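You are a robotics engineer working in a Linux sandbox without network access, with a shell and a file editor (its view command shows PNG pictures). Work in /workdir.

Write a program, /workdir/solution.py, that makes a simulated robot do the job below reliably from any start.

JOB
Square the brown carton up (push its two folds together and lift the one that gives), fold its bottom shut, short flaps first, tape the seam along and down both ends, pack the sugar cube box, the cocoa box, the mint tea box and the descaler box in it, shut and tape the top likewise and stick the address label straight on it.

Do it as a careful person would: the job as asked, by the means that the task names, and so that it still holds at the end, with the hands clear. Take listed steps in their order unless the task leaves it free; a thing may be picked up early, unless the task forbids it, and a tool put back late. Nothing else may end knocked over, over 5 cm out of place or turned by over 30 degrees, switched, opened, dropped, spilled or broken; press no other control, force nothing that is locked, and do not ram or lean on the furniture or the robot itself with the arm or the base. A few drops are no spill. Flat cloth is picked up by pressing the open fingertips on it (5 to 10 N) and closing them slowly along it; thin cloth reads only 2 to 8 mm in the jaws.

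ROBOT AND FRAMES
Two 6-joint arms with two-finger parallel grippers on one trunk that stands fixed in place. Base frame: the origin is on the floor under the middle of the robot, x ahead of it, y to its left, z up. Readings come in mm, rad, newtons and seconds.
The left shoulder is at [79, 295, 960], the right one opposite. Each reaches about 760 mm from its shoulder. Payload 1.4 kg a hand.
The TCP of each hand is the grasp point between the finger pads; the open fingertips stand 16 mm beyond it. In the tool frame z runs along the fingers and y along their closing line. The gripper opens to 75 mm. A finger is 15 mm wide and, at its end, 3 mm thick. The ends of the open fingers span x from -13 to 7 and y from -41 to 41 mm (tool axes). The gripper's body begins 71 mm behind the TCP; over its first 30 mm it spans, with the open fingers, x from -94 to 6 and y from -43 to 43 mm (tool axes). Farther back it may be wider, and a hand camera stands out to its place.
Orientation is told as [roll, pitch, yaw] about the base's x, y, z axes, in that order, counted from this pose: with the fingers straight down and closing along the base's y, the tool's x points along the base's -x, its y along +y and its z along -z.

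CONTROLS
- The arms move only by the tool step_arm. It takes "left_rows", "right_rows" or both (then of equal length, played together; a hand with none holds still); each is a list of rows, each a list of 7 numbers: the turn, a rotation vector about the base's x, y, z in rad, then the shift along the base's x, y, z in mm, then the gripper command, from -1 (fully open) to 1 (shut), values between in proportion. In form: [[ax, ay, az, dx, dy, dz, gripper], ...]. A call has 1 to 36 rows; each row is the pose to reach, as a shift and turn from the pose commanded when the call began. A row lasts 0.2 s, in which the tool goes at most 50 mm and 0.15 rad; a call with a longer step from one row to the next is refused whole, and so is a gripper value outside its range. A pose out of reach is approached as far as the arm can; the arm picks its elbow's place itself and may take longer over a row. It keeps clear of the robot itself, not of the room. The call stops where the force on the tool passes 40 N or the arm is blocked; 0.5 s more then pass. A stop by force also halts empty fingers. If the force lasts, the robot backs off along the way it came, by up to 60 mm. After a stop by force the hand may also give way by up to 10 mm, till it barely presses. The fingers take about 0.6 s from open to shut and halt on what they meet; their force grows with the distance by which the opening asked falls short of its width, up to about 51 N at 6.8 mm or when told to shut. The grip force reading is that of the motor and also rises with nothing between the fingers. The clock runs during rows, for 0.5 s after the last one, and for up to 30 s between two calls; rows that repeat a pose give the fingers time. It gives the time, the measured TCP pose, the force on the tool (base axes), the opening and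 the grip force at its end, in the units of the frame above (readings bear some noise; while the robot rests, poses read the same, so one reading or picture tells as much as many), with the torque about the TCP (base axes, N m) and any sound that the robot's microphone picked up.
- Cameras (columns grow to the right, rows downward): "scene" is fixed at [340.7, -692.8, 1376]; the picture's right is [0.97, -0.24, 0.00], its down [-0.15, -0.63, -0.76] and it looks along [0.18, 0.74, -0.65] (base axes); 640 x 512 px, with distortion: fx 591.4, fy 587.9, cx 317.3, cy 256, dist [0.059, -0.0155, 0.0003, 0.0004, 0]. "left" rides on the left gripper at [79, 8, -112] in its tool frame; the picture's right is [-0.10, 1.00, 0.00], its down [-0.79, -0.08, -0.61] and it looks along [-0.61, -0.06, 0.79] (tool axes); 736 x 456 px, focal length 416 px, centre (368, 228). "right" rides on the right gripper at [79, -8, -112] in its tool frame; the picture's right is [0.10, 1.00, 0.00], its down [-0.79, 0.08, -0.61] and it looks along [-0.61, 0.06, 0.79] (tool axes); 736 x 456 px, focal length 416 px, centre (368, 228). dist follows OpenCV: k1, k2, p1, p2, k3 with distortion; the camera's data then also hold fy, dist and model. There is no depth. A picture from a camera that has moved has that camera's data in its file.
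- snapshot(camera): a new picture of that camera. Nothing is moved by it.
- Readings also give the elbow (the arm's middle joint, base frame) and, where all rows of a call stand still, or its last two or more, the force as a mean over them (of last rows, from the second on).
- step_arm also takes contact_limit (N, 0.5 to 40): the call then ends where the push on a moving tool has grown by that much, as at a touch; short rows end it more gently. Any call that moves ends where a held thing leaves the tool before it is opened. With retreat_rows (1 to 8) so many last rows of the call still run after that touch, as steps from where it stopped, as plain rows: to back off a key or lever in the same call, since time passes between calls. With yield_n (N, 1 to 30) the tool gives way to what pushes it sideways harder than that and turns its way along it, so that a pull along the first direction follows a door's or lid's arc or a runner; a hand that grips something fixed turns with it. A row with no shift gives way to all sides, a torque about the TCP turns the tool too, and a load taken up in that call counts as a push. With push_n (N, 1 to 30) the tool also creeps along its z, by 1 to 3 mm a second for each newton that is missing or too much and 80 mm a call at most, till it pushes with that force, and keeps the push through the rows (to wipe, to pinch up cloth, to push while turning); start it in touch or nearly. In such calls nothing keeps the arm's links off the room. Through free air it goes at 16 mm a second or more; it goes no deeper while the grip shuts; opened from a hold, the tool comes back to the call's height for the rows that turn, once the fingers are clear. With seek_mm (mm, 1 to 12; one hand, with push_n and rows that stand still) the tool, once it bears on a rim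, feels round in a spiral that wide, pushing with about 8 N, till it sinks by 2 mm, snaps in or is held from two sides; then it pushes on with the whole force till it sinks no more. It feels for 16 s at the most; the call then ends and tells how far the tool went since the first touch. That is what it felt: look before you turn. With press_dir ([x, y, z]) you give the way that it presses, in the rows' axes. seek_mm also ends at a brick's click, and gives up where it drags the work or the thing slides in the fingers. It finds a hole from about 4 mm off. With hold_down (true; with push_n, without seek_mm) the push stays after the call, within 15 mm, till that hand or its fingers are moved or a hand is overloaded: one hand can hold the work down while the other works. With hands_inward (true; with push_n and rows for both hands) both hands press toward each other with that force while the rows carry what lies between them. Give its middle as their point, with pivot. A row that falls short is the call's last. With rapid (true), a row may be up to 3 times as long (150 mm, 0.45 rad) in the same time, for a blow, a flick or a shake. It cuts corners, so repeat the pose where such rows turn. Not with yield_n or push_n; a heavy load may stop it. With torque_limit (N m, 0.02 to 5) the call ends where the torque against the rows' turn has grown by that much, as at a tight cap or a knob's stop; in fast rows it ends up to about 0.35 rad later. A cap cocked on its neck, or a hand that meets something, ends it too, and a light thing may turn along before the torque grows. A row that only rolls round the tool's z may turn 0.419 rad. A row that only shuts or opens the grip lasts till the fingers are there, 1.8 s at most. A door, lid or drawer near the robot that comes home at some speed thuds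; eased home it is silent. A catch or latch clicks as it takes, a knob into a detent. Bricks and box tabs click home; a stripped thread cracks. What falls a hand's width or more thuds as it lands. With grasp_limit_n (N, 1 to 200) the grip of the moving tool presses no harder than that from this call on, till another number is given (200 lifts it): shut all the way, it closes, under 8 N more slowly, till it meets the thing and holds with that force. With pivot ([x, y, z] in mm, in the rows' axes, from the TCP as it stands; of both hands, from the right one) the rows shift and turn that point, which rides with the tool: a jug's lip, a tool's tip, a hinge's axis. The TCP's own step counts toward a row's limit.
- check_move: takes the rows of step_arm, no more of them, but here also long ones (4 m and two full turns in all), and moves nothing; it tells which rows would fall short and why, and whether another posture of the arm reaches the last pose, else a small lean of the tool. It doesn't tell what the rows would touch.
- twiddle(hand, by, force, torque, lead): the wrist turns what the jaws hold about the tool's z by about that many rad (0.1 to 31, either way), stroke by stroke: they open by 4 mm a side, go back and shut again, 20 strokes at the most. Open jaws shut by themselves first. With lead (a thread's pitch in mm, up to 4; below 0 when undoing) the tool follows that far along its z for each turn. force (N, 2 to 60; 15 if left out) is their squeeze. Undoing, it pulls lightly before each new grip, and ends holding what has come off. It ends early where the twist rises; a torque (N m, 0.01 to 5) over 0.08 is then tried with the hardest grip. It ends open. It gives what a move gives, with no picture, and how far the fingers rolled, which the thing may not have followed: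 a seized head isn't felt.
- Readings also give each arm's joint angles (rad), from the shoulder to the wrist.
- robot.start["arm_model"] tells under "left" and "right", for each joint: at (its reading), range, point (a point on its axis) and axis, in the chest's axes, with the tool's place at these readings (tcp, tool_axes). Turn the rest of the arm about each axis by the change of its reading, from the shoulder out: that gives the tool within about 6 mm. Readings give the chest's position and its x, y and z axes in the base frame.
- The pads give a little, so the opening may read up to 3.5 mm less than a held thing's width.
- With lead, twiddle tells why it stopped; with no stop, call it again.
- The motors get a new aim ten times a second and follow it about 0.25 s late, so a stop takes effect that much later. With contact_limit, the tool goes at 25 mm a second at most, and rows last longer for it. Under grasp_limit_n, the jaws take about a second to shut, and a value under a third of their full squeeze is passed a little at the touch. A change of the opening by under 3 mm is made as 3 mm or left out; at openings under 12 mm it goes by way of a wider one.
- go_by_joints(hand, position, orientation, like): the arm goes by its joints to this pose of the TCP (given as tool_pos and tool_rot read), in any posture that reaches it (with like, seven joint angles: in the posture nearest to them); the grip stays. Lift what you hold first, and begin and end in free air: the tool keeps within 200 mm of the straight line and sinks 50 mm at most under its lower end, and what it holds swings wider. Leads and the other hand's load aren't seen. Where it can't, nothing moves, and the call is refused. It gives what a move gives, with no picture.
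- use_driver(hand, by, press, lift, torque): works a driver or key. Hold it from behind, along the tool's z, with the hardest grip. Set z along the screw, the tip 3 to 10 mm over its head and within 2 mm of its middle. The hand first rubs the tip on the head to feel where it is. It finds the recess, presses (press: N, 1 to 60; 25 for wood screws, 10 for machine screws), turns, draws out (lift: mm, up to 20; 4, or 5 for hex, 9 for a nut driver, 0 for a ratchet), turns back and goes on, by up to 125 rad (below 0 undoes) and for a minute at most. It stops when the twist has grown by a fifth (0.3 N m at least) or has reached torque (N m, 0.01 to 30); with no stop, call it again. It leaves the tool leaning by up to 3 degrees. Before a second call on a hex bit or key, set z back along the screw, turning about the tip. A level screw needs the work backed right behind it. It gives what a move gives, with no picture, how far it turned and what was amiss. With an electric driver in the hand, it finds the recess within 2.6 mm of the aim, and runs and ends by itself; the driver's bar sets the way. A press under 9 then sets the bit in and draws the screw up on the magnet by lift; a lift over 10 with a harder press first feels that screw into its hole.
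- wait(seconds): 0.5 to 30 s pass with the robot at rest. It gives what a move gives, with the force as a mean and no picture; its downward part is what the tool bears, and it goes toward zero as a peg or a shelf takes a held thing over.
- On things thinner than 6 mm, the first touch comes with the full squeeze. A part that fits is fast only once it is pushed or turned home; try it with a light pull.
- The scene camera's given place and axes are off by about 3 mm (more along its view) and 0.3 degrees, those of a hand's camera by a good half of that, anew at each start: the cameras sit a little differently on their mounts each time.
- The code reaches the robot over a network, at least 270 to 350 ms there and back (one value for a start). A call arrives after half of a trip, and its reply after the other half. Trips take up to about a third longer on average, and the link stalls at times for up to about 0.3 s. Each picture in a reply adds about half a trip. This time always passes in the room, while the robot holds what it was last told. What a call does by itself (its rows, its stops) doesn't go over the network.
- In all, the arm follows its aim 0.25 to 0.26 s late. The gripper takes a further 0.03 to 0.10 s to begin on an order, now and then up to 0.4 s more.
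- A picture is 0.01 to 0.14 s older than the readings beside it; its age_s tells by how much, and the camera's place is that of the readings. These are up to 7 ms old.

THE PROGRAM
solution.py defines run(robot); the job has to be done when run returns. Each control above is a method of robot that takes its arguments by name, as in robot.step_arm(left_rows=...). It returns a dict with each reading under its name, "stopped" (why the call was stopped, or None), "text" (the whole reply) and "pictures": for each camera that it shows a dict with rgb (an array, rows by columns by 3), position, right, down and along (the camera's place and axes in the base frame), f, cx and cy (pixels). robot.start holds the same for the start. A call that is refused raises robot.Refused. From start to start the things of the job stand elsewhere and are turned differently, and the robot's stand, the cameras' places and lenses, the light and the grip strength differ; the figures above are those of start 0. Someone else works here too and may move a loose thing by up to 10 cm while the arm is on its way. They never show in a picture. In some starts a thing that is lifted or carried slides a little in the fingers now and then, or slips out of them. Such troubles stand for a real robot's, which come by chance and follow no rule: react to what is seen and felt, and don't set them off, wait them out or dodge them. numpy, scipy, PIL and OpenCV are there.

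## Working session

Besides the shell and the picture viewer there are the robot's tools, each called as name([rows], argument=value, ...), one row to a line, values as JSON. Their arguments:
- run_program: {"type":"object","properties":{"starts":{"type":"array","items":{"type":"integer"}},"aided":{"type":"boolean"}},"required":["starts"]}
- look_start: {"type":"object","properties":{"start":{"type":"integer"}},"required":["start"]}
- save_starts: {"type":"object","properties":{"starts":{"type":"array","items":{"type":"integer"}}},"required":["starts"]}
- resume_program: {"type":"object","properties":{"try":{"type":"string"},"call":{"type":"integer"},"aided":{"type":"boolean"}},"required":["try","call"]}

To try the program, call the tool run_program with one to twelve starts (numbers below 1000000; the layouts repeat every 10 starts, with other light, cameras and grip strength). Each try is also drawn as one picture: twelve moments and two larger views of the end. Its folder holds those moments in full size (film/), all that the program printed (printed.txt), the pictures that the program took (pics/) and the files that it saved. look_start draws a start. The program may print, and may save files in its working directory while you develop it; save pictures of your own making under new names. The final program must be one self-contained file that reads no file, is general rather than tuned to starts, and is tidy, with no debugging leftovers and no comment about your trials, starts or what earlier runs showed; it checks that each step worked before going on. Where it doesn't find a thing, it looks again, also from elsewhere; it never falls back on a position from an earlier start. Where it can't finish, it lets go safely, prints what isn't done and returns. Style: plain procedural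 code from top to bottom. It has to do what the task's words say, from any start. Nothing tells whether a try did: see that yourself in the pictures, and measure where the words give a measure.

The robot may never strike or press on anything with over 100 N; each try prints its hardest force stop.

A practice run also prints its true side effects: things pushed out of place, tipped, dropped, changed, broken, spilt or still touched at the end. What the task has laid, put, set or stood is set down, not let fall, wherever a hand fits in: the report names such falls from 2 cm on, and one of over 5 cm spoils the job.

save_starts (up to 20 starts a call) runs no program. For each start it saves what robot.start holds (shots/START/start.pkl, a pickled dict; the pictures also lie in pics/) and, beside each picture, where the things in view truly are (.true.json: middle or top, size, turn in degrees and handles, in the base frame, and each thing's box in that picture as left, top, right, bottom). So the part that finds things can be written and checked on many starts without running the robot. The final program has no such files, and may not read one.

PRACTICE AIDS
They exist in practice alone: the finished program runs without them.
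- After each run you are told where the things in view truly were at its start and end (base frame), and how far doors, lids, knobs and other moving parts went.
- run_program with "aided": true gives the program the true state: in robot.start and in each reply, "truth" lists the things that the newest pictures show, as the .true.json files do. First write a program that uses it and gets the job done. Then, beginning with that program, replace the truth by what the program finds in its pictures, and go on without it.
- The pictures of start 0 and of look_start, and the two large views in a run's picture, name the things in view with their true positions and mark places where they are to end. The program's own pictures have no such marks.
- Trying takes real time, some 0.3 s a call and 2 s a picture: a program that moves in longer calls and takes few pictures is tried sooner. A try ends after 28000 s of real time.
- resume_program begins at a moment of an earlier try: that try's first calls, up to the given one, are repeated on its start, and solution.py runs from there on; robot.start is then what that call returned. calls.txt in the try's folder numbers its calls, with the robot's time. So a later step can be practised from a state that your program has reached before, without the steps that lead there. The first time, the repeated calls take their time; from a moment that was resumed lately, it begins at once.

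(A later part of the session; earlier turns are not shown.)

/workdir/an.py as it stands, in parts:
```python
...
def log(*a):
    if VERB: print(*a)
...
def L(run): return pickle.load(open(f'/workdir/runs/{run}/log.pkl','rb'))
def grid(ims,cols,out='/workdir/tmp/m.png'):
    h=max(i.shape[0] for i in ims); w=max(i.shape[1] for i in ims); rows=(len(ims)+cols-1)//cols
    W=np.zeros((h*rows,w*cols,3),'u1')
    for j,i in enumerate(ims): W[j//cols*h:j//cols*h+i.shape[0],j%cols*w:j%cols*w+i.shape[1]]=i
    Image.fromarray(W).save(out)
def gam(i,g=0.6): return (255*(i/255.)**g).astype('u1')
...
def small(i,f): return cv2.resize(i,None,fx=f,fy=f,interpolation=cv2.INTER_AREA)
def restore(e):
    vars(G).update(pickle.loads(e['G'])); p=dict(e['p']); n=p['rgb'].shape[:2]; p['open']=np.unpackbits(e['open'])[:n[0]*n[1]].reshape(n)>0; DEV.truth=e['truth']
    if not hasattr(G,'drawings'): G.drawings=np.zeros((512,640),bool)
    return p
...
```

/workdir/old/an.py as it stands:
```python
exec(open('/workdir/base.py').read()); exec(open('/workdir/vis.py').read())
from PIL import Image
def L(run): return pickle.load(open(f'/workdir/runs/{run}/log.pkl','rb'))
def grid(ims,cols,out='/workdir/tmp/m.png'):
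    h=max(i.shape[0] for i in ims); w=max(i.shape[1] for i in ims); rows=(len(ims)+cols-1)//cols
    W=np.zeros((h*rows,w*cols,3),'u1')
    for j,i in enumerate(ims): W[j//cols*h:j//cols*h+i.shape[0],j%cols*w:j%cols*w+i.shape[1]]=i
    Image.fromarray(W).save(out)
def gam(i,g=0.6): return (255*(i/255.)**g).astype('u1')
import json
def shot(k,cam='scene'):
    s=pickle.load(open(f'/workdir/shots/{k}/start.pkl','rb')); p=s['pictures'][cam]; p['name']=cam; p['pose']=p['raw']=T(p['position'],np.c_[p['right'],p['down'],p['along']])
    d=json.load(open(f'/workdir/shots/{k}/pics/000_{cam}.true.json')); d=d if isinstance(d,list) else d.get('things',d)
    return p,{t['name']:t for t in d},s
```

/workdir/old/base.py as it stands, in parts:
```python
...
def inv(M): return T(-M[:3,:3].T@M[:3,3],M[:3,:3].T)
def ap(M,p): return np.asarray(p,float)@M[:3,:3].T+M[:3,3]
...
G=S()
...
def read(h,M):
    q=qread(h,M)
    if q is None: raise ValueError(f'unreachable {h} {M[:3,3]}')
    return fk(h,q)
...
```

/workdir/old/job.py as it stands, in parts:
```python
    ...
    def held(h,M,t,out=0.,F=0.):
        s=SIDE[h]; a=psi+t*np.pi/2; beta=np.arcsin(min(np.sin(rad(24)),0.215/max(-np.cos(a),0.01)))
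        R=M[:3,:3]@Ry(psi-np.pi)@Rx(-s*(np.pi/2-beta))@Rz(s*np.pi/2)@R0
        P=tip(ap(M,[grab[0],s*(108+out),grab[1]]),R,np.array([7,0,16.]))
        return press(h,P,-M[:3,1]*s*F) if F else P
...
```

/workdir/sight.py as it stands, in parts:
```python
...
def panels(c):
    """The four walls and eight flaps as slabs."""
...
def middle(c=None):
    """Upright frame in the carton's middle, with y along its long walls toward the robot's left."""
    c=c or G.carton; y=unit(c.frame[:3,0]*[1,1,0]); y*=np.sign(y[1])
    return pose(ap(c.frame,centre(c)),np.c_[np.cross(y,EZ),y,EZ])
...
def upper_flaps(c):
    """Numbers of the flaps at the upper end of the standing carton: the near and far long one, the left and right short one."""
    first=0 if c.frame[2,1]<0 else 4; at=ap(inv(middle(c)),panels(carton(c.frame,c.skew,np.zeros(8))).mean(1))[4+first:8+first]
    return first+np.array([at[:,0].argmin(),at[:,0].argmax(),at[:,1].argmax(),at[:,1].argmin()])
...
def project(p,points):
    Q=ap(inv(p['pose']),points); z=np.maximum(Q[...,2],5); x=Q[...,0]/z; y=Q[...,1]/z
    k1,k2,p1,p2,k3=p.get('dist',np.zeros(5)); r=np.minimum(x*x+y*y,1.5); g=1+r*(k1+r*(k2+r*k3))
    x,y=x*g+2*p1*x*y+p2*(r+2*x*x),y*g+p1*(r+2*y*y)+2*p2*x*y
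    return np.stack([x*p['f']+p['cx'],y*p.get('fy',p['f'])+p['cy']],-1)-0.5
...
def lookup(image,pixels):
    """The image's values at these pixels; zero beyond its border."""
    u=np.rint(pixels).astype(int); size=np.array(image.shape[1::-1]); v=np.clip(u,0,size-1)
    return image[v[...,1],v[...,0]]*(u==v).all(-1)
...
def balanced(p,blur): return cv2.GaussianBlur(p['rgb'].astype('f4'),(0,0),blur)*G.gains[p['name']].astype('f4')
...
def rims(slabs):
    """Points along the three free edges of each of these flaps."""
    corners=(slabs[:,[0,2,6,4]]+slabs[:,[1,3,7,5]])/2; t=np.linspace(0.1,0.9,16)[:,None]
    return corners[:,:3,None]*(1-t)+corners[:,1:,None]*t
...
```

View /workdir/tmp/m.png

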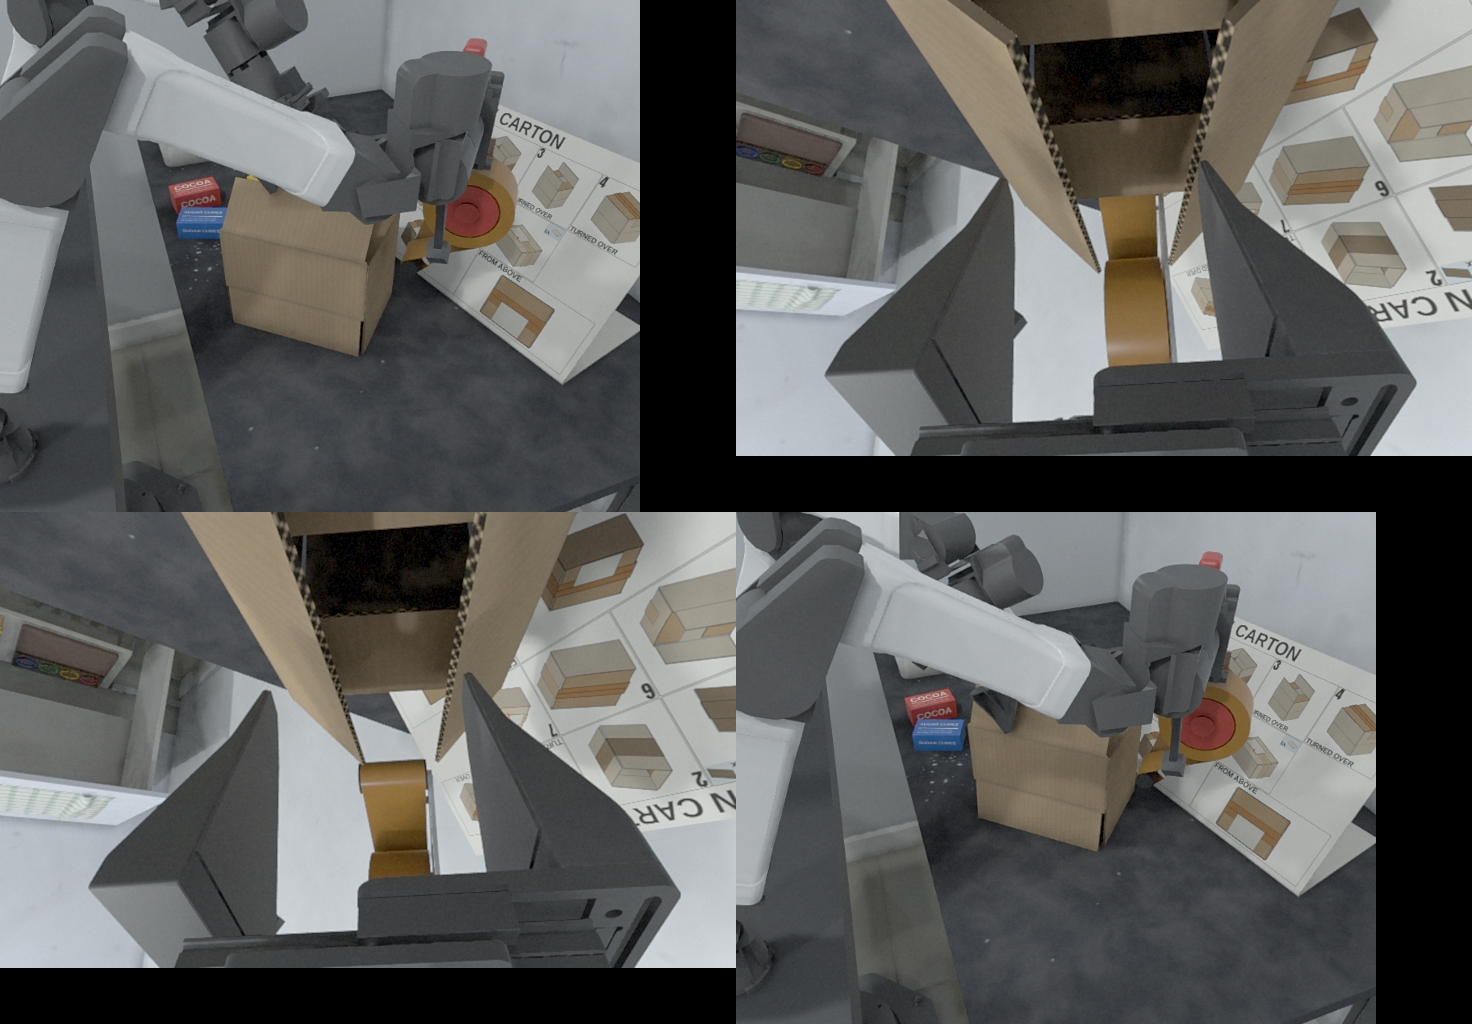

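```bash
cd /workdir; sed -n 1,325p sight.py
```

```text
#### The things
CARD=3.2
# The angle of a flap that is held down level.
SHUT=PI/2
BOXES={'sugar cube box':('blue',(88,52,36)),'cocoa box':('red',(90,50,40)),'mint tea box':('green',(75,54,40)),'descaler box':('yellow',(80,46,30))}
# The gun's frame has its origin in the roller, x from the handle to the roller and z along the roller.
HUB=np.array([-105.5,59,0])
GUN_BALLS=np.array([(0,0,0,30),(-50,15,0,38),(-105,59,0,62),(-180,32,0,22),(-230,32,0,22),(-280,32,0,22)],float)
GUN_SOLIDS=[block((-295,20,-15),(-160,45,15)),block((-60,-14,-29),(14,45,29)),*[ap(pose(HUB,Rz(a)),block((-51,-21,-29),(51,21,29))) for a in np.arange(4)*PI/4]]
GUN_RED=[block((-295,22,-13),(-165,43,13)),HUB+[(36*np.cos(a),36*np.sin(a),26) for a in np.arange(20)*PI/10]]
# The leaflet's frame lies in the middle of its front edge, the label's in its middle.
LEAFLET=slab(np.array([0,-210,0]),(134,0,265),(0,420,0),(2,0,-1))
LABEL=block((-57,-38,-0.2),(57,38,0.2))
FEEDER=block((-35,-61,-75),(86,61,0))
def appearance(name):
    """A thing's colour, the parts that show it, and the height of its frame."""
    if name in BOXES:
        size=G.sizes[name]; return BOXES[name][0],[block(-size/2,size/2)],TABLE+size[2]/2
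    return {'tape gun':('red',GUN_RED,779),'label':('white',[LABEL],825),'leaflet':('white',[LEAFLET],TABLE)}[name]
def solids(name):
    """Slabs that hold a thing, where it stands."""
    if name=='tape gun': parts=GUN_SOLIDS
    elif name=='beyond the boxes': parts=[block((250,0,0),(700,60,95))]
    elif name=='label': parts=[FEEDER,LABEL]
    elif name=='feeder': parts=[FEEDER]
    else: parts=appearance(name)[1]
    return ap(G.things[name],parts)
def carton(frame,skew,flaps):
    """A state of the carton.

    The frame lies in the middle of the front wall's outside, with x along that wall, y from bottom to top and z inward.
    The skew is the angle between front and side wall. The flaps are front, right, back and left, first at the bottom.
    """
    return SimpleNamespace(frame=frame,skew=skew,flaps=np.array(flaps,float))
def centre(c): return np.array([75*np.cos(c.skew),0,CARD+75*np.sin(c.skew)])
def panels(c):
    """The four walls and eight flaps as slabs."""
    side=np.array([np.cos(c.skew),0,np.sin(c.skew)])*150; folds=np.array([[-105,0,CARD],[105,0,CARD]]); folds=np.r_[folds,folds[::-1]+side]
    slabs=np.zeros((12,8,3))
    for i,(a,b) in enumerate(zip(folds,np.roll(folds,-1,0))):
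        along=unit(b-a); out=np.array([along[2],0,-along[0]]); half=47. if i%2 else 50.5
        slabs[i]=slab(a-EY*half,b-a,EY*2*half,out*CARD)
        for k,end in((i,-EY),(i+4,EY)):
            cos,sin=np.cos(c.flaps[k]),np.sin(c.flaps[k]); face=out*cos+end*sin
            slabs[4+k]=slab(a+along*3+end*half+(out-face)*CARD/2,b-a-6*along,(end*cos-out*sin)*76.3,face*CARD)
    return ap(c.frame,slabs)
def middle(c=None):
    """Upright frame in the carton's middle, with y along its long walls toward the robot's left."""
    c=c or G.carton; y=unit(c.frame[:3,0]*[1,1,0]); y*=np.sign(y[1])
    return pose(ap(c.frame,centre(c)),np.c_[np.cross(y,EZ),y,EZ])
def placed(M,c=None):
    """The carton as it would be with its middle at M."""
    c=c or G.carton; return carton(M@inv(middle(c))@c.frame,c.skew,c.flaps)
def lying(c): return abs(c.frame[2,1])<0.5
def upper_flaps(c):
    """Numbers of the flaps at the upper end of the standing carton: the near and far long one, the left and right short one."""
    first=0 if c.frame[2,1]<0 else 4; at=ap(inv(middle(c)),panels(carton(c.frame,c.skew,np.zeros(8))).mean(1))[4+first:8+first]
    return first+np.array([at[:,0].argmin(),at[:,0].argmax(),at[:,1].argmax(),at[:,1].argmin()])
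def folded(flaps,angle,c=None):
    """The carton as it would be with these flaps at this angle."""
    c=carton(**vars(c or G.carton)); c.flaps[flaps]=angle; return c
def flat(frame): return carton(frame,rad(2.2),np.zeros(8))

#### Pictures
# Shares of red, green and blue once a camera is balanced so that the card reads CARD_COLOUR.
CARD_COLOUR=np.array([1.25,1.03,0.77])
HUES={'white':(.325,.333,.342),'card':(.41,.338,.252),'tape':(.5,.335,.165),'red':(.55,.23,.22),'yellow':(.46,.39,.15),'green':(.23,.46,.31),'blue':(.17,.29,.54),'teal':(.15,.41,.44)}
# For each colour, the mix of the channels in which its edges stand out.
CONTRAST={'white':(0,0,.4),'card':(1,0,-1),'red':(1,-1,0),'yellow':(.5,.5,-1),'green':(-.5,1,-.5),'blue':(-.5,-.5,1)}
def mount(h):
    """Nominal pose of a hand's camera in its tool frame."""
    along=unit([-0.61,-0.06*SIDE[h],0.79]); down=unit(np.cross(along,[-0.1*SIDE[h],1,0]))
    return pose([79,8*SIDE[h],-112],np.c_[np.cross(down,along),down,along])
def camera_pose(p,errors=None):
    e=G.errors[p['name']] if errors is None else errors
    return p['given']@nudge(e) if p['name']=='scene' else posed(p['name'],p['joints'],e)@p['given']@nudge(e[12:])
def project(p,points):
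    Q=ap(inv(p['pose']),points); z=np.maximum(Q[...,2],5); x=Q[...,0]/z; y=Q[...,1]/z
    k1,k2,p1,p2,k3=p.get('dist',np.zeros(5)); r=np.minimum(x*x+y*y,1.5); g=1+r*(k1+r*(k2+r*k3))
    x,y=x*g+2*p1*x*y+p2*(r+2*x*x),y*g+p1*(r+2*y*y)+2*p2*x*y
    return np.stack([x*p['f']+p['cx'],y*p.get('fy',p['f'])+p['cy']],-1)-0.5
def depth(p,points): return ap(inv(p['pose']),points)[...,2]
def lookup(image,pixels):
    """The image's values at these pixels; zero beyond its border."""
    u=np.rint(pixels).astype(int); size=np.array(image.shape[1::-1]); v=np.clip(u,0,size-1)
    return image[v[...,1],v[...,0]]*(u==v).all(-1)
def paint(p,parts,balls=()):
    """Where convex parts and balls show in a picture."""
    mask=np.zeros(p['rgb'].shape[:2],'u1')
    for part in parts:
        if depth(p,part).min()>15: cv2.fillConvexPoly(mask,cv2.convexHull(np.clip(project(p,part),-5e3,5e3).astype('i4')),1)
    for ball in balls:
        z=depth(p,ball[:3])
        if z>ball[3]: cv2.circle(mask,project(p,ball[:3]).astype(int).tolist(),int(1.15*ball[3]*p['f']/z),1,-1)
    return mask
def arm_shadow(p,h,q):
    """What an arm and its load hide in a picture."""
    M=posed(h,q); parts=hand_parts(width(h)); balls=carried(h,M)
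    if p['name']==h: parts=parts[:7]
    else: balls=np.r_[balls,links(h,q),[np.r_[shoulder(h),55]]]
    return paint(p,[ap(M,part) for part in parts],balls)
def snap(name):
    """A new picture, with its camera's true pose and the pixels that the arms leave open."""
    p=G.robot.snapshot(camera=name)['pictures'][name]; p['name']=name; p['given']=pose(p['position'],np.c_[p['right'],p['down'],p['along']])
    if name in SIDE: p['given']=inv(reading(name))@p['given']; p['joints']=joints(name)
    p['pose']=camera_pose(p); grow=9 if name=='scene' else 21
    p['open']=cv2.dilate(sum(arm_shadow(p,h,joints(h)) for h in SIDE),np.ones((grow,grow),'u1'))==0
    keep_picture(p)
    return p
def balanced(p,blur): return cv2.GaussianBlur(p['rgb'].astype('f4'),(0,0),blur)*G.gains[p['name']].astype('f4')
def coloured(p,colour):
    """Where a picture has this colour."""
    image=balanced(p,1.)+0.03; shares=image/image.sum(2,keepdims=True)
    nearest=cdist(shares.reshape(-1,3),list(HUES.values())).argmin(1).reshape(shares.shape[:2]); names=list(HUES)
    if colour=='white': return (nearest==0)&(image.min(2)>1.25)
    return np.isin(nearest,[names.index(n) for n in(('card','tape') if colour=='card' else(colour,))])
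def share(p,colour,parts):
    """How much of what a picture shows of these parts has this colour."""
    inside=(paint(p,parts)>0)&p['open']; return coloured(p,colour)[inside].sum()/(inside.sum()+1)
def outline(p,parts,step):
    """Points along the outline of convex parts: the corners that each lies between, how far along, and its outward normal."""
    corners=np.concatenate(parts); pixels=project(p,corners); first=np.cumsum([0]+[len(part) for part in parts])
    hulls=[a+cv2.convexHull(pixels[a:b].astype('f4'),returnPoints=False)[:,0] for a,b in zip(first,first[1:])]
    i=np.concatenate(hulls); j=np.concatenate([np.roll(hull,-1) for hull in hulls]); run=pixels[j]-pixels[i]
    normals=np.c_[run[:,1],-run[:,0]]/np.maximum(norm(run,axis=1,keepdims=True),1e-9)
    counts=np.rint(norm(corners[j]-corners[i],axis=1)/step).astype(int); edge=np.repeat(np.arange(len(i)),counts)
    t=np.concatenate([(np.arange(n)+0.5)/max(n,1) for n in counts])[:,None]; points=corners[i[edge]]*(1-t)+corners[j[edge]]*t
    keep=depth(p,points)>40; starts=np.cumsum([0]+[len(hull) for hull in hulls[:-1]])
    for out in(1.5,3,6):
        beyond=(project(p,points)+normals[edge]*out)@normals.T-(normals*pixels[i]).sum(1)
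        keep&=np.maximum.reduceat(beyond,starts,axis=1).min(1)>0
    return i[edge][keep],j[edge][keep],t[keep],normals[edge][keep]
def between(parts,i,j,t):
    corners=np.concatenate(parts); return corners[i]*(1-t)+corners[j]*t
def search(pictures,colour,shape,span,step,turns):
    """The slide (dx, dy, turn) at which shape(dx, dy, turn) best frames the colour."""
    maps=[(p,coloured(p,colour)*p['open'],p['open']) for p in pictures]; best=np.zeros(3)
    for span,step,turns in((span,step,turns),(step*1.5,step/2,np.linspace(-1,1,5)*np.ptp(turns)/len(turns))):
        grid=np.array([(x,y,0) for x,y in product(np.arange(-span,span+1,step),repeat=2)]); found=[]
        for turn in best[2]+turns:
            parts=shape(best[0],best[1],turn); score=np.zeros(len(grid))
            for p,mask,seen in maps:
                i,j,t,normals=outline(p,parts,8); some=slice(None,None,1+len(i)//70); points=between(parts,i,j,t)[some]
                if not len(points): continue
                out=normals[some]@p['pose'][:3,:2].T*step*0.8
                inner,outer=(project(p,grid[:,None]+points+side*out) for side in(-1,1))
                both=lookup(seen,inner)&lookup(seen,outer)
                score+=(both*(lookup(mask,inner)*1.2-0.2-lookup(mask,outer))).mean(1)
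            found.append((score.max(),*(best[:2]+grid[score.argmax(),:2]),turn))
        best=np.array(max(found)[1:])
    return best
def edges(contrast,pixels,normals,radius):
    """Along each normal, the place where the contrast falls most steeply, and whether it is an edge."""
    offsets=np.arange(-radius-1,radius+1.1,0.5); at=(pixels[:,None]+normals[:,None]*offsets[:,None]).astype('f4')
    profile=cv2.remap(contrast,at[...,0],at[...,1],cv2.INTER_LINEAR,borderMode=cv2.BORDER_REPLICATE)
    fall=profile[:,:-4]-profile[:,4:]; offsets=offsets[2:-2]
    k=np.clip((fall*(1-0.3*abs(offsets)/radius)).argmax(1),1,len(offsets)-2); a,b,c=(fall[np.arange(len(k)),k+d] for d in(-1,0,1))
    offset=offsets[k]+0.25*np.clip((a-c)/np.minimum(a-2*b+c,-1e-6),-2,2)
    return pixels+normals*offset[:,None],b>0.07
def refine(pictures,colour,shape,start,spread,radii):
    """Fit shape(*x) to the edges in the pictures, x being within about spread of start; the radii of the search are in mm.

    Returns x, the share of the outline that is in view, the share of that which meets an edge, and how well x is known.
    """
    contrasts=[balanced(p,0.7)@np.float32(CONTRAST[colour]) for p in pictures]; x=np.array(start,float)
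    def misfit(x,matches):
        parts=shape(*x); off=np.concatenate([((project(p,between(parts,*where))-edge)*normals).sum(1)/slack for p,where,edge,normals,slack in matches])
        return np.r_[np.sign(off)*np.sqrt(np.log1p(off**2)),(x-start)/spread]
    for radius in radii:
        parts=shape(*x); matches=[]; whole=seen=0; step=np.clip(np.ptp(np.concatenate(parts),axis=0).max()/30,3,7)
        for p,contrast in zip(pictures,contrasts):
            i,j,t,normals=outline(p,parts,step); points=between(parts,i,j,t); pixels=project(p,points); whole+=len(i)
            shown=lookup(p['open'],pixels+normals*3)&lookup(p['open'],pixels-normals*3); seen+=shown.sum()
            if not shown.any(): continue
            reach=max(2.5,radius*p['f']/np.median(depth(p,points)))
            edge,real=edges(contrast,pixels,normals,reach); ok=shown&real&lookup(p['open'],edge)
            matches.append((p,(i[ok],j[ok],t[ok]),edge[ok],normals[ok],reach/4))
        if sum(len(m[2]) for m in matches)<12: return SimpleNamespace(x=x,seen=seen/max(whole,1),agree=0.,known=np.diag(1/np.square(spread)))
        fit=least_squares(misfit,x,x_scale=spread,max_nfev=12,args=(matches,)); x=fit.x
    return SimpleNamespace(x=x,seen=seen/whole,agree=(abs(fit.fun[:-len(x)])<1.33).sum()/seen,known=fit.jac.T@fit.jac)
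def doubt(fit):
    """Standard error of a fitted slide, in mm on a lever of 100 mm."""
    return norm(np.sqrt(np.diag(np.linalg.inv(fit.known))[:3])*[1,1,100])
def without(p,parts): return dict(p,open=p['open']&(cv2.dilate(paint(p,parts),np.ones((5,5),'u1'))==0))
def behind_things(p,place,spared='carton'):
    """The picture with those pixels shut that things nearer than a place may hide."""
    parts=[part for name in G.things if name!=spared for part in solids(name)]+list(panels(G.carton) if spared!='carton' else [])
    return without(p,[part for part in parts if norm(part.mean(0)-p['pose'][:3,3])<norm(place-p['pose'][:3,3])])
def locate(name,pictures,guess,span,turn):
    """A thing's pose within span and turn of a guess, or None."""
    colour,parts,height=appearance(name); guess=shift(guess,EZ*(height-guess[2,3])); pivot=np.concatenate(parts).mean(0)
    def shape(*x): return [ap(slid(guess,*x,pivot),part) for part in parts]
    size=np.ptp(np.concatenate(parts),axis=0).max(); step=20 if name=='leaflet' else 9
    if name=='label': pictures=[without(p,solids('leaflet')) for p in pictures]
    start=search(pictures,colour,shape,span,step,np.linspace(-turn,turn,3+int(turn*size/step/1.5)))
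    pictures=[behind_things(p,ap(slid(guess,*start,pivot),pivot),name) for p in pictures]
    fit=refine(pictures,colour,shape,start,[30,30,0.4],(step*1.2,step/2,3,2))
    fill=max(share(p,colour,shape(*fit.x)) for p in pictures)
    log('  locate',name,[p['name'] for p in pictures],fit.x,'seen %.2f agree %.2f fill %.2f doubt %.1f'%(fit.seen,fit.agree,fill,doubt(fit)))
    if fit.agree>(0.6 if name in BOXES else 0.45) and fill>0.45 and fit.seen>0.3 and doubt(fit)<4: return slid(guess,*fit.x,pivot)
    return None
def hidden(p,points,slabs):
    """Which points lie behind one of the slabs in a picture."""
    behind=np.zeros(points.shape[:-1],bool)
    for s in slabs:
        axes=np.linalg.inv(s[[4,2,1]]-s[0]); eye=(p['pose'][:3,3]-s[0])@axes; ray=(points-s[0])@axes-eye+1e-9; a,b=-eye/ray,(1-eye)/ray
        behind|=np.minimum(a,b).max(-1)<np.minimum(np.maximum(a,b).min(-1),0.997)
    return behind
def rims(slabs):
    """Points along the three free edges of each of these flaps."""
    corners=(slabs[:,[0,2,6,4]]+slabs[:,[1,3,7,5]])/2; t=np.linspace(0.1,0.9,16)[:,None]
    return corners[:,:3,None]*(1-t)+corners[:,1:,None]*t
def flap_support(p,c,flap,turns):
    """For each of these angles of a flap, the length of its rim that a picture bears out less the length that it belies."""
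    points=rims(np.array([panels(folded(flap,turn,c))[4+flap] for turn in turns])); pixels=project(p,points); others=np.delete(panels(c),4+flap,0)
    run=pixels[:,:,-1:]-pixels[:,:,:1]; length=norm(run,axis=3); normals=run[...,::-1]*[1,-1]/length[...,None]
    at=pixels[...,None,:]+normals[...,None,:]*np.array([-2,0,2.])[:,None]; card=lookup(coloured(p,'card'),at).any(-1); at=at.reshape(-1,3,2).astype('f4')
    profile=cv2.remap(np.log(balanced(p,0.8).sum(2)+0.6),at[...,0],at[...,1],cv2.INTER_LINEAR); a,b,d=profile.T.reshape(3,*card.shape)
    edge=np.minimum(np.maximum(abs(a-d),1.5*(np.minimum(a,d)-b))/0.2,1)*card
    near=cv2.polylines(np.zeros(p['open'].shape,'u1'),project(p,rims(others[4:])[:,:,[0,-1]]).reshape(-1,2,2).clip(-5e3,5e3).astype('i4'),False,1,7)
    shown=lookup(p['open']&(near==0),pixels)&~hidden(p,points,others)
    return (shown*(edge-0.3)*length).mean(2).sum(1)*depth(p,c.frame[:3,3])/p['f']
def fit_carton(pictures,c,span,rigid=False):
    """Fit a state of the carton to the pictures: its place, its skew unless that is known and, where it stands, its upper flaps."""
    loose=[] if lying(c) else [flap for flap in upper_flaps(c) if c.flaps[flap]!=SHUT]; place=ap(c.frame,centre(c))
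    def state(dx,dy,turn,skew=0.,*bends):
        new=carton(slid(c.frame,dx,dy,turn,centre(c)),max(c.skew+skew,0.03),c.flaps); new.flaps[loose[:len(bends)]]+=bends
        return new
    def shape(*x): return panels(state(*x))
    def cover(x):
        """Card within the outline less all else within it, in square mm."""
        parts=shape(*x); return sum((paint(p,parts)*weight).sum() for p,weight in zip(pictures,weights))/len(pictures)
    pictures=[behind_things(p,place) for p in pictures]
    for p in pictures:
        if p['name']=='scene': p['open']&=~G.drawings
    weights=[(coloured(p,'card')*2.-1)*p['open']*(depth(p,middle()[:3,3])/p['f'])**2 for p in pictures]
    x=max(np.zeros(4),np.r_[search(pictures,'card',shape,span,14,np.linspace(-0.7,0.7,15)),0],key=cover); spread=[30,30,0.3,0.002 if rigid else 0.1]
    if lying(c) and not rigid: x[3]=max(np.arange(-0.4,0.41,0.1),key=lambda skew: cover([*x[:3],skew])-700*abs(skew))
    x=np.r_[refine(pictures,'card',shape,x,spread,(14,7)).x,np.zeros(len(loose))]
    for k,flap in enumerate(loose):
        bends=np.arange(-0.12,0.13,0.03) if c.flaps[flap]==G.carton.flaps[flap] else np.arange(-1.6,2.3,0.03)-c.flaps[flap]
        support=sum(flap_support(p,state(*x),flap,c.flaps[flap]+bends) for p in pictures)
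        x[4+k]=bends[np.argmax(support-np.minimum(100*abs(bends),20+20*abs(bends)))]
        DEV.sup[k]=support
    fit=refine(pictures,'card',shape,x,spread+[0.03]*len(loose),(7,4,2.5))
    fit.carton=state(*fit.x); fit.cover=cover(fit.x); fit.good=fit.agree>0.6 and fit.seen>0.35 and doubt(fit)<3
    log('  carton',[p['name'] for p in pictures],fit.x[:2],np.degrees(fit.x[2:]),'seen %.2f agree %.2f doubt %.1f cover %.0f'%(fit.seen,fit.agree,doubt(fit),fit.cover))
    return fit

#### Looking
# Where things are first looked for, how far round that, and by how much they may be turned.
USUAL={'leaflet':((710,-80),160,0.45),'tape gun':((630,-440),170,0.6),'label':((630,220),170,0.7),**{name:((440,240),240,PI/2) for name in sorted(BOXES,reverse=True)}}
def looking(h,target,heading,elevation,distance,row=110,roll=0.):
    """Tool pose whose camera has the target in this row, above the fingers."""
    along=Rz(heading)@Ry(elevation)@EX; right=Rz(heading)@EY
    R=np.c_[right,np.cross(along,right),along]@Rz(roll)@Rx(np.arctan2(row-228,416))
    return pose(target-along*distance,R)@inv(mount(h))
def overlook(h,target,distance,aside=0.,elevation=1.15):
    """A picture of the target from a free pose of a hand, or None where there is none."""
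    things=obstacles(); heading=azimuth(target-shoulder(h))+aside
    ways=product(np.arange(-1.2,1.21,0.3),np.arange(-0.45,0.31,0.15),(1,1.2,0.85,1.45))
    for turn,rise,scale in sorted(ways,key=lambda way: abs(way[0])*0.4+abs(way[1])+abs(way[2]-1)):
        M=looking(h,target,heading+turn,elevation+rise,distance*scale)
        if room(h,M)>0.1 and M[0,3]>180 and M[2,3]>TABLE+120 and clearances(h,angles(h,M),75,things).min()>25:
            travel(**{h:M},openings={h:75}); return snap(h)
    return None
def glances(h,target,distance):
    """Pictures of the surroundings of a place, each from elsewhere."""
    for offset,aside,scale in(((0,0),0,1),((0,0),0.7,1.3),((80,0),-0.7,1.3),((-80,80),0,1.3),((-80,-80),0,1.3),((80,80),0,1.3)):
        p=overlook(h,target+np.r_[offset,0],distance*scale,aside)
        if p is not None: yield p
def find(name,scene=None):
    """Find a thing in a picture of the scene, or else with a hand's camera."""
    place,span,turn=USUAL[name]; guess=G.things.get(name,pose([*place,TABLE])); h='right' if name in('tape gun','leaflet') else 'left'
    target=ap(guess,np.concatenate(appearance(name)[1]).mean(0)); M=locate(name,[scene or snap('scene')],guess,span,turn)
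    if M is None:
        for p in glances(h,target,350):
            M=locate(name,[p],guess,span,turn)
            if M is not None: break
    require(M is not None,f'the {name} is not to be seen'); G.things[name]=M; compare(name)
def spot(name,h):
    """Take a thing's place anew from a hand close over it. It must still be about where it was."""
    M=locate(name,[snap(h)],G.things[name],20,0.2); G.sought=name
    require(M is not None and alike(M,G.things[name],25,0.25),f'the {name} is not where it was'); G.things[name]=M; compare(name)
def inspect(name,h,point,distance):
    """Take a thing's place anew from a hand's camera that looks at a point of it."""
    for _ in range(3):
        before=G.things[name]; p=overlook(h,ap(before,point),distance); require(p is not None,f'the {name} is out of reach')
        M=locate(name,[p],before,60,0.45)
        if M is None: park(h); find(name); continue
        G.things[name]=M; compare(name)
        if norm(ap(M,point)-ap(before,point))<40: return
    raise Trouble(f'the {name} is not to be seen from near')
def see_carton(*states,span=130,retreat=True):
    """Find the carton, which is in one of these states. Where it is hidden and the arms may retreat, look again and from elsewhere."""
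    def judge(pictures):
        fit=max((fit_carton(pictures,c,span,not retreat) for c in states),key=lambda fit: fit.cover+2e4*fit.agree)
        if fit.good: G.carton=fit.carton; compare('carton')
        return fit.good
    if judge([snap('scene')]) or not retreat: return
    park(); scene=snap('scene')
    if judge([scene]): return
    for h in SIDE:
        for p in glances(h,ap(states[0].frame,centre(states[0])),450):
            if judge([scene,p]): return
        park(h)
    raise Trouble('the carton is not to be seen')
def confirm_carton():
    """With the hands about to touch it, check that the carton has not been moved meanwhile."""
    fit=fit_carton([snap('scene')],G.carton,130,True); same=alike(middle(fit.carton),middle(),8+3*G.tries,0.07+0.02*G.tries); compare('carton',fit.carton)
    require(same or not fit.good and fit.seen<0.5,'the carton is not where it was')
def choose_parking(p):
    """For each arm, the posture out of the way that hides least of the table from the scene camera."""
    table=paint(p,[block((280,-430,TABLE),(660,330,TABLE+150))])
    postures=[np.r_[swing,bends,PI/2,0] for swing in(-0.9,-1.4,-0.4) for bends in((0,1.7,1.2),(-0.5,2.1,1.2))]
    for h in SIDE: G.park[h]=min(postures,key=lambda q: (arm_shadow(p,h,q)&table).sum()+400*abs(q[0]+0.9))
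def survey():
    """Find the flat carton and all the other things."""
    park(); p=snap('scene'); G.drawings=np.zeros_like(p['open']); G.things.clear()
    see_carton(G.carton or flat(pose([470,-30,TABLE],Rz(-PI/2))),span=200); G.carton=flat(G.carton.frame); balance(p,G.carton)
    for name in USUAL: find(name,p)
    G.homes=dict(G.things); G.table_front=np.concatenate([panels(G.carton),*map(solids,BOXES)])[...,0].min()
    G.things['beyond the boxes']=pose([0,max(G.things[name][1,3] for name in BOXES)+120,TABLE])
    drawn=coloured(p,'card')&(paint(p,solids('leaflet'))>0)
```

```bash
cd /workdir; grep -h "^  straddle" runs/1{03,10,26,42}*/dbg.txt | tr -d '[]' | awk '{printf "%s/%s ", $2,$4}'; echo; grep -h "gun aside" runs/1{26,42}*/dbg.txt | awk '{print $5}' | sort -n | head -3; cat > t7.py <<'E'
exec(open('an.py').read())
import glob,re
VERB=False; ims=[]
def flap_gap(p,M):
    rim=ap(inv(M),rims(panels(G.carton)[4+upper_flaps(G.carton)[:2]])[:,1]).mean(1); across=np.arange(-70,71)
    shade=np.log(balanced(p,1.).sum(2)+0.3); offsets=[]
    for side,(x,_,z) in zip((-1,1),rim):
        profile=lookup(shade,project(p,ap(M,[[(x+d,y,z) for d in range(-24,25)] for y in range(40,76)]))).mean(0)
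        step=side*np.convolve(profile,[1,1,1,0,-1,-1,-1],'valid'); offsets.append((step.argmax()-21,step.max()))
    return offsets,rim
for run in sorted(glob.glob('runs/126*')+glob.glob('runs/142*')):
    for e in L(run[5:]):
        if e['p']['name']=='left' and e['stage'] in(9,21):
            p=restore(e)
            if not G.held['right']: continue
            M=middle(); o,rim=flap_gap(p,M); print(run[5:],e['stage'],np.round(o,1).tolist(),rim[:,[0,2]].round().tolist())
            im=gam(p['rgb'])
            for (x,_,z),(d,_) in zip(rim,o):
                a,b=project(p,ap(M,[[x+d,40,z],[x+d,76,z]])); cv2.line(im,a.astype(int).tolist(),b.astype(int).tolist(),(0,255,0),3)
            ims.append(small(im[:300,130:610],0.5))
grid(ims,7)
E
python3 t7.py
```

```text
-3.1/42.9 -1.6/42.8 -1.4/43.1 -1./46.6 -0.5/47.7 -3.6/43.6 0.4/42.2 1.5/38.1 -0.5/38. -2.6/45. -1.6/46. 0.7/44.9 1.6/44.8 -2.5/45. -0.9/44.9 -2.5/44.5 0.5/44.1 1.8/45.4 -0.9/44.8 -1.2/42.3 0./41.6 -0.3/46.1 -1.2/46.5 -0.3/44.8 6.2/43.8 -0.1/44.6 0.5/44.6 1.4/45.3 1.7/43.3 2.8/44.8 -2.5/44.7 1./42.6 3.1/45.2 -0.5/46.6 1.7/45.8 -2.3/45.4 -0.5/45.7 1.2/44.2 -2.1/43.8 -1.2/39.6 -0.2/40.4 -4.2/39. -2.4/44.8 -2.3/44.6 -1.6/45.9 -1.4/44.9 2.1/43.7 1.3/43.2 -1.2/43.7 -1.6/42.4 0.5/45.2 0.5/44.5 -1.8/44.2 -3.7/43.3 0.1/41.4 0.9/40.6 0.6/46.8 -3.9/45.7 2.3/41.8 -1.4/45.2 0.6/44.2 -6.1/43.1 
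10.6
12.8
12.8
126_start50 9 [[-1.0, 3.8], [-4.0, 2.8]] [[-26.0, 107.0], [25.0, 107.0]]
126_start50 21 [[0.0, 4.2], [-3.0, 2.9]] [[-26.0, 108.0], [27.0, 108.0]]
126_start51 9 [[-3.0, 3.8], [-3.0, 3.7]] [[-24.0, 106.0], [26.0, 107.0]]
126_start52 9 [[1.0, 3.5], [2.0, 3.2]] [[-25.0, 107.0], [22.0, 104.0]]
126_start52 21 [[1.0, 3.7], [-2.0, 2.2]] [[-25.0, 107.0], [10.0, 87.0]]
126_start53 9 [[2.0, 3.6], [0.0, 2.8]] [[-26.0, 107.0], [24.0, 106.0]]
126_start53 9 [[-21.0, 0.3], [13.0, 0.0]] [[-0.0, 50.0], [0.0, 50.0]]
126_start54 9 [[-3.0, 3.5], [0.0, 3.3]] [[-23.0, 105.0], [24.0, 106.0]]
126_start54 21 [[2.0, 3.9], [2.0, 2.5]] [[-24.0, 106.0], [28.0, 109.0]]
126_start55 9 [[-1.0, 3.4], [0.0, 3.0]] [[-24.0, 106.0], [24.0, 106.0]]
126_start55 9 [[-21.0, 0.2], [16.0, 0.0]] [[-0.0, 50.0], [0.0, 50.0]]
126_start55 21 [[3.0, 3.6], [1.0, 2.3]] [[-25.0, 107.0], [28.0, 109.0]]
126_start56 9 [[0.0, 3.4], [1.0, 3.5]] [[-24.0, 106.0], [24.0, 106.0]]
126_start56 21 [[4.0, 3.6], [2.0, 3.1]] [[-25.0, 107.0], [25.0, 107.0]]
126_start58 9 [[-1.0, 3.1], [1.0, 3.0]] [[-24.0, 106.0], [25.0, 106.0]]
126_start58 21 [[3.0, 3.6], [1.0, 2.7]] [[-26.0, 107.0], [26.0, 108.0]]
126_start59 9 [[-2.0, 3.3], [1.0, 2.9]] [[-23.0, 105.0], [25.0, 106.0]]
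126_start59 21 [[3.0, 3.6], [1.0, 2.4]] [[-25.0, 107.0], [28.0, 110.0]]
142_start60 9 [[-1.0, 3.3], [-2.0, 3.0]] [[-25.0, 106.0], [26.0, 107.0]]
142_start60 21 [[2.0, 3.8], [0.0, 2.5]] [[-26.0, 107.0], [27.0, 109.0]]
142_start62 9 [[1.0, 3.2], [-1.0, 3.3]] [[-26.0, 107.0], [24.0, 106.0]]
142_start62 9 [[-21.0, 0.2], [16.0, 0.0]] [[-0.0, 50.0], [0.0, 50.0]]
142_start64 9 [[-5.0, 3.1], [1.0, 3.2]] [[-20.0, 102.0], [24.0, 106.0]]
142_start64 21 [[4.0, 3.6], [1.0, 3.0]] [[-26.0, 107.0], [27.0, 109.0]]
142_start65 9 [[0.0, 3.5], [-2.0, 3.3]] [[-25.0, 107.0], [25.0, 107.0]]
142_start65 21 [[4.0, 3.7], [-2.0, 2.7]] [[-27.0, 109.0], [29.0, 110.0]]
142_start66 9 [[2.0, 3.3], [-1.0, 3.4]] [[-26.0, 108.0], [25.0, 106.0]]
142_start66 21 [[-2.0, 3.9], [0.0, 3.0]] [[-21.0, 103.0], [10.0, 88.0]]
142_start67 9 [[-3.0, 3.3], [-1.0, 2.7]] [[-23.0, 105.0], [24.0, 106.0]]
142_start68 9 [[-2.0, 3.5], [-4.0, 3.2]] [[-25.0, 106.0], [26.0, 108.0]]
142_start68 21 [[0.0, 3.9], [-1.0, 2.7]] [[-25.0, 107.0], [27.0, 108.0]]
142_start69 9 [[1.0, 3.3], [2.0, 2.9]] [[-24.0, 106.0], [24.0, 106.0]]
```

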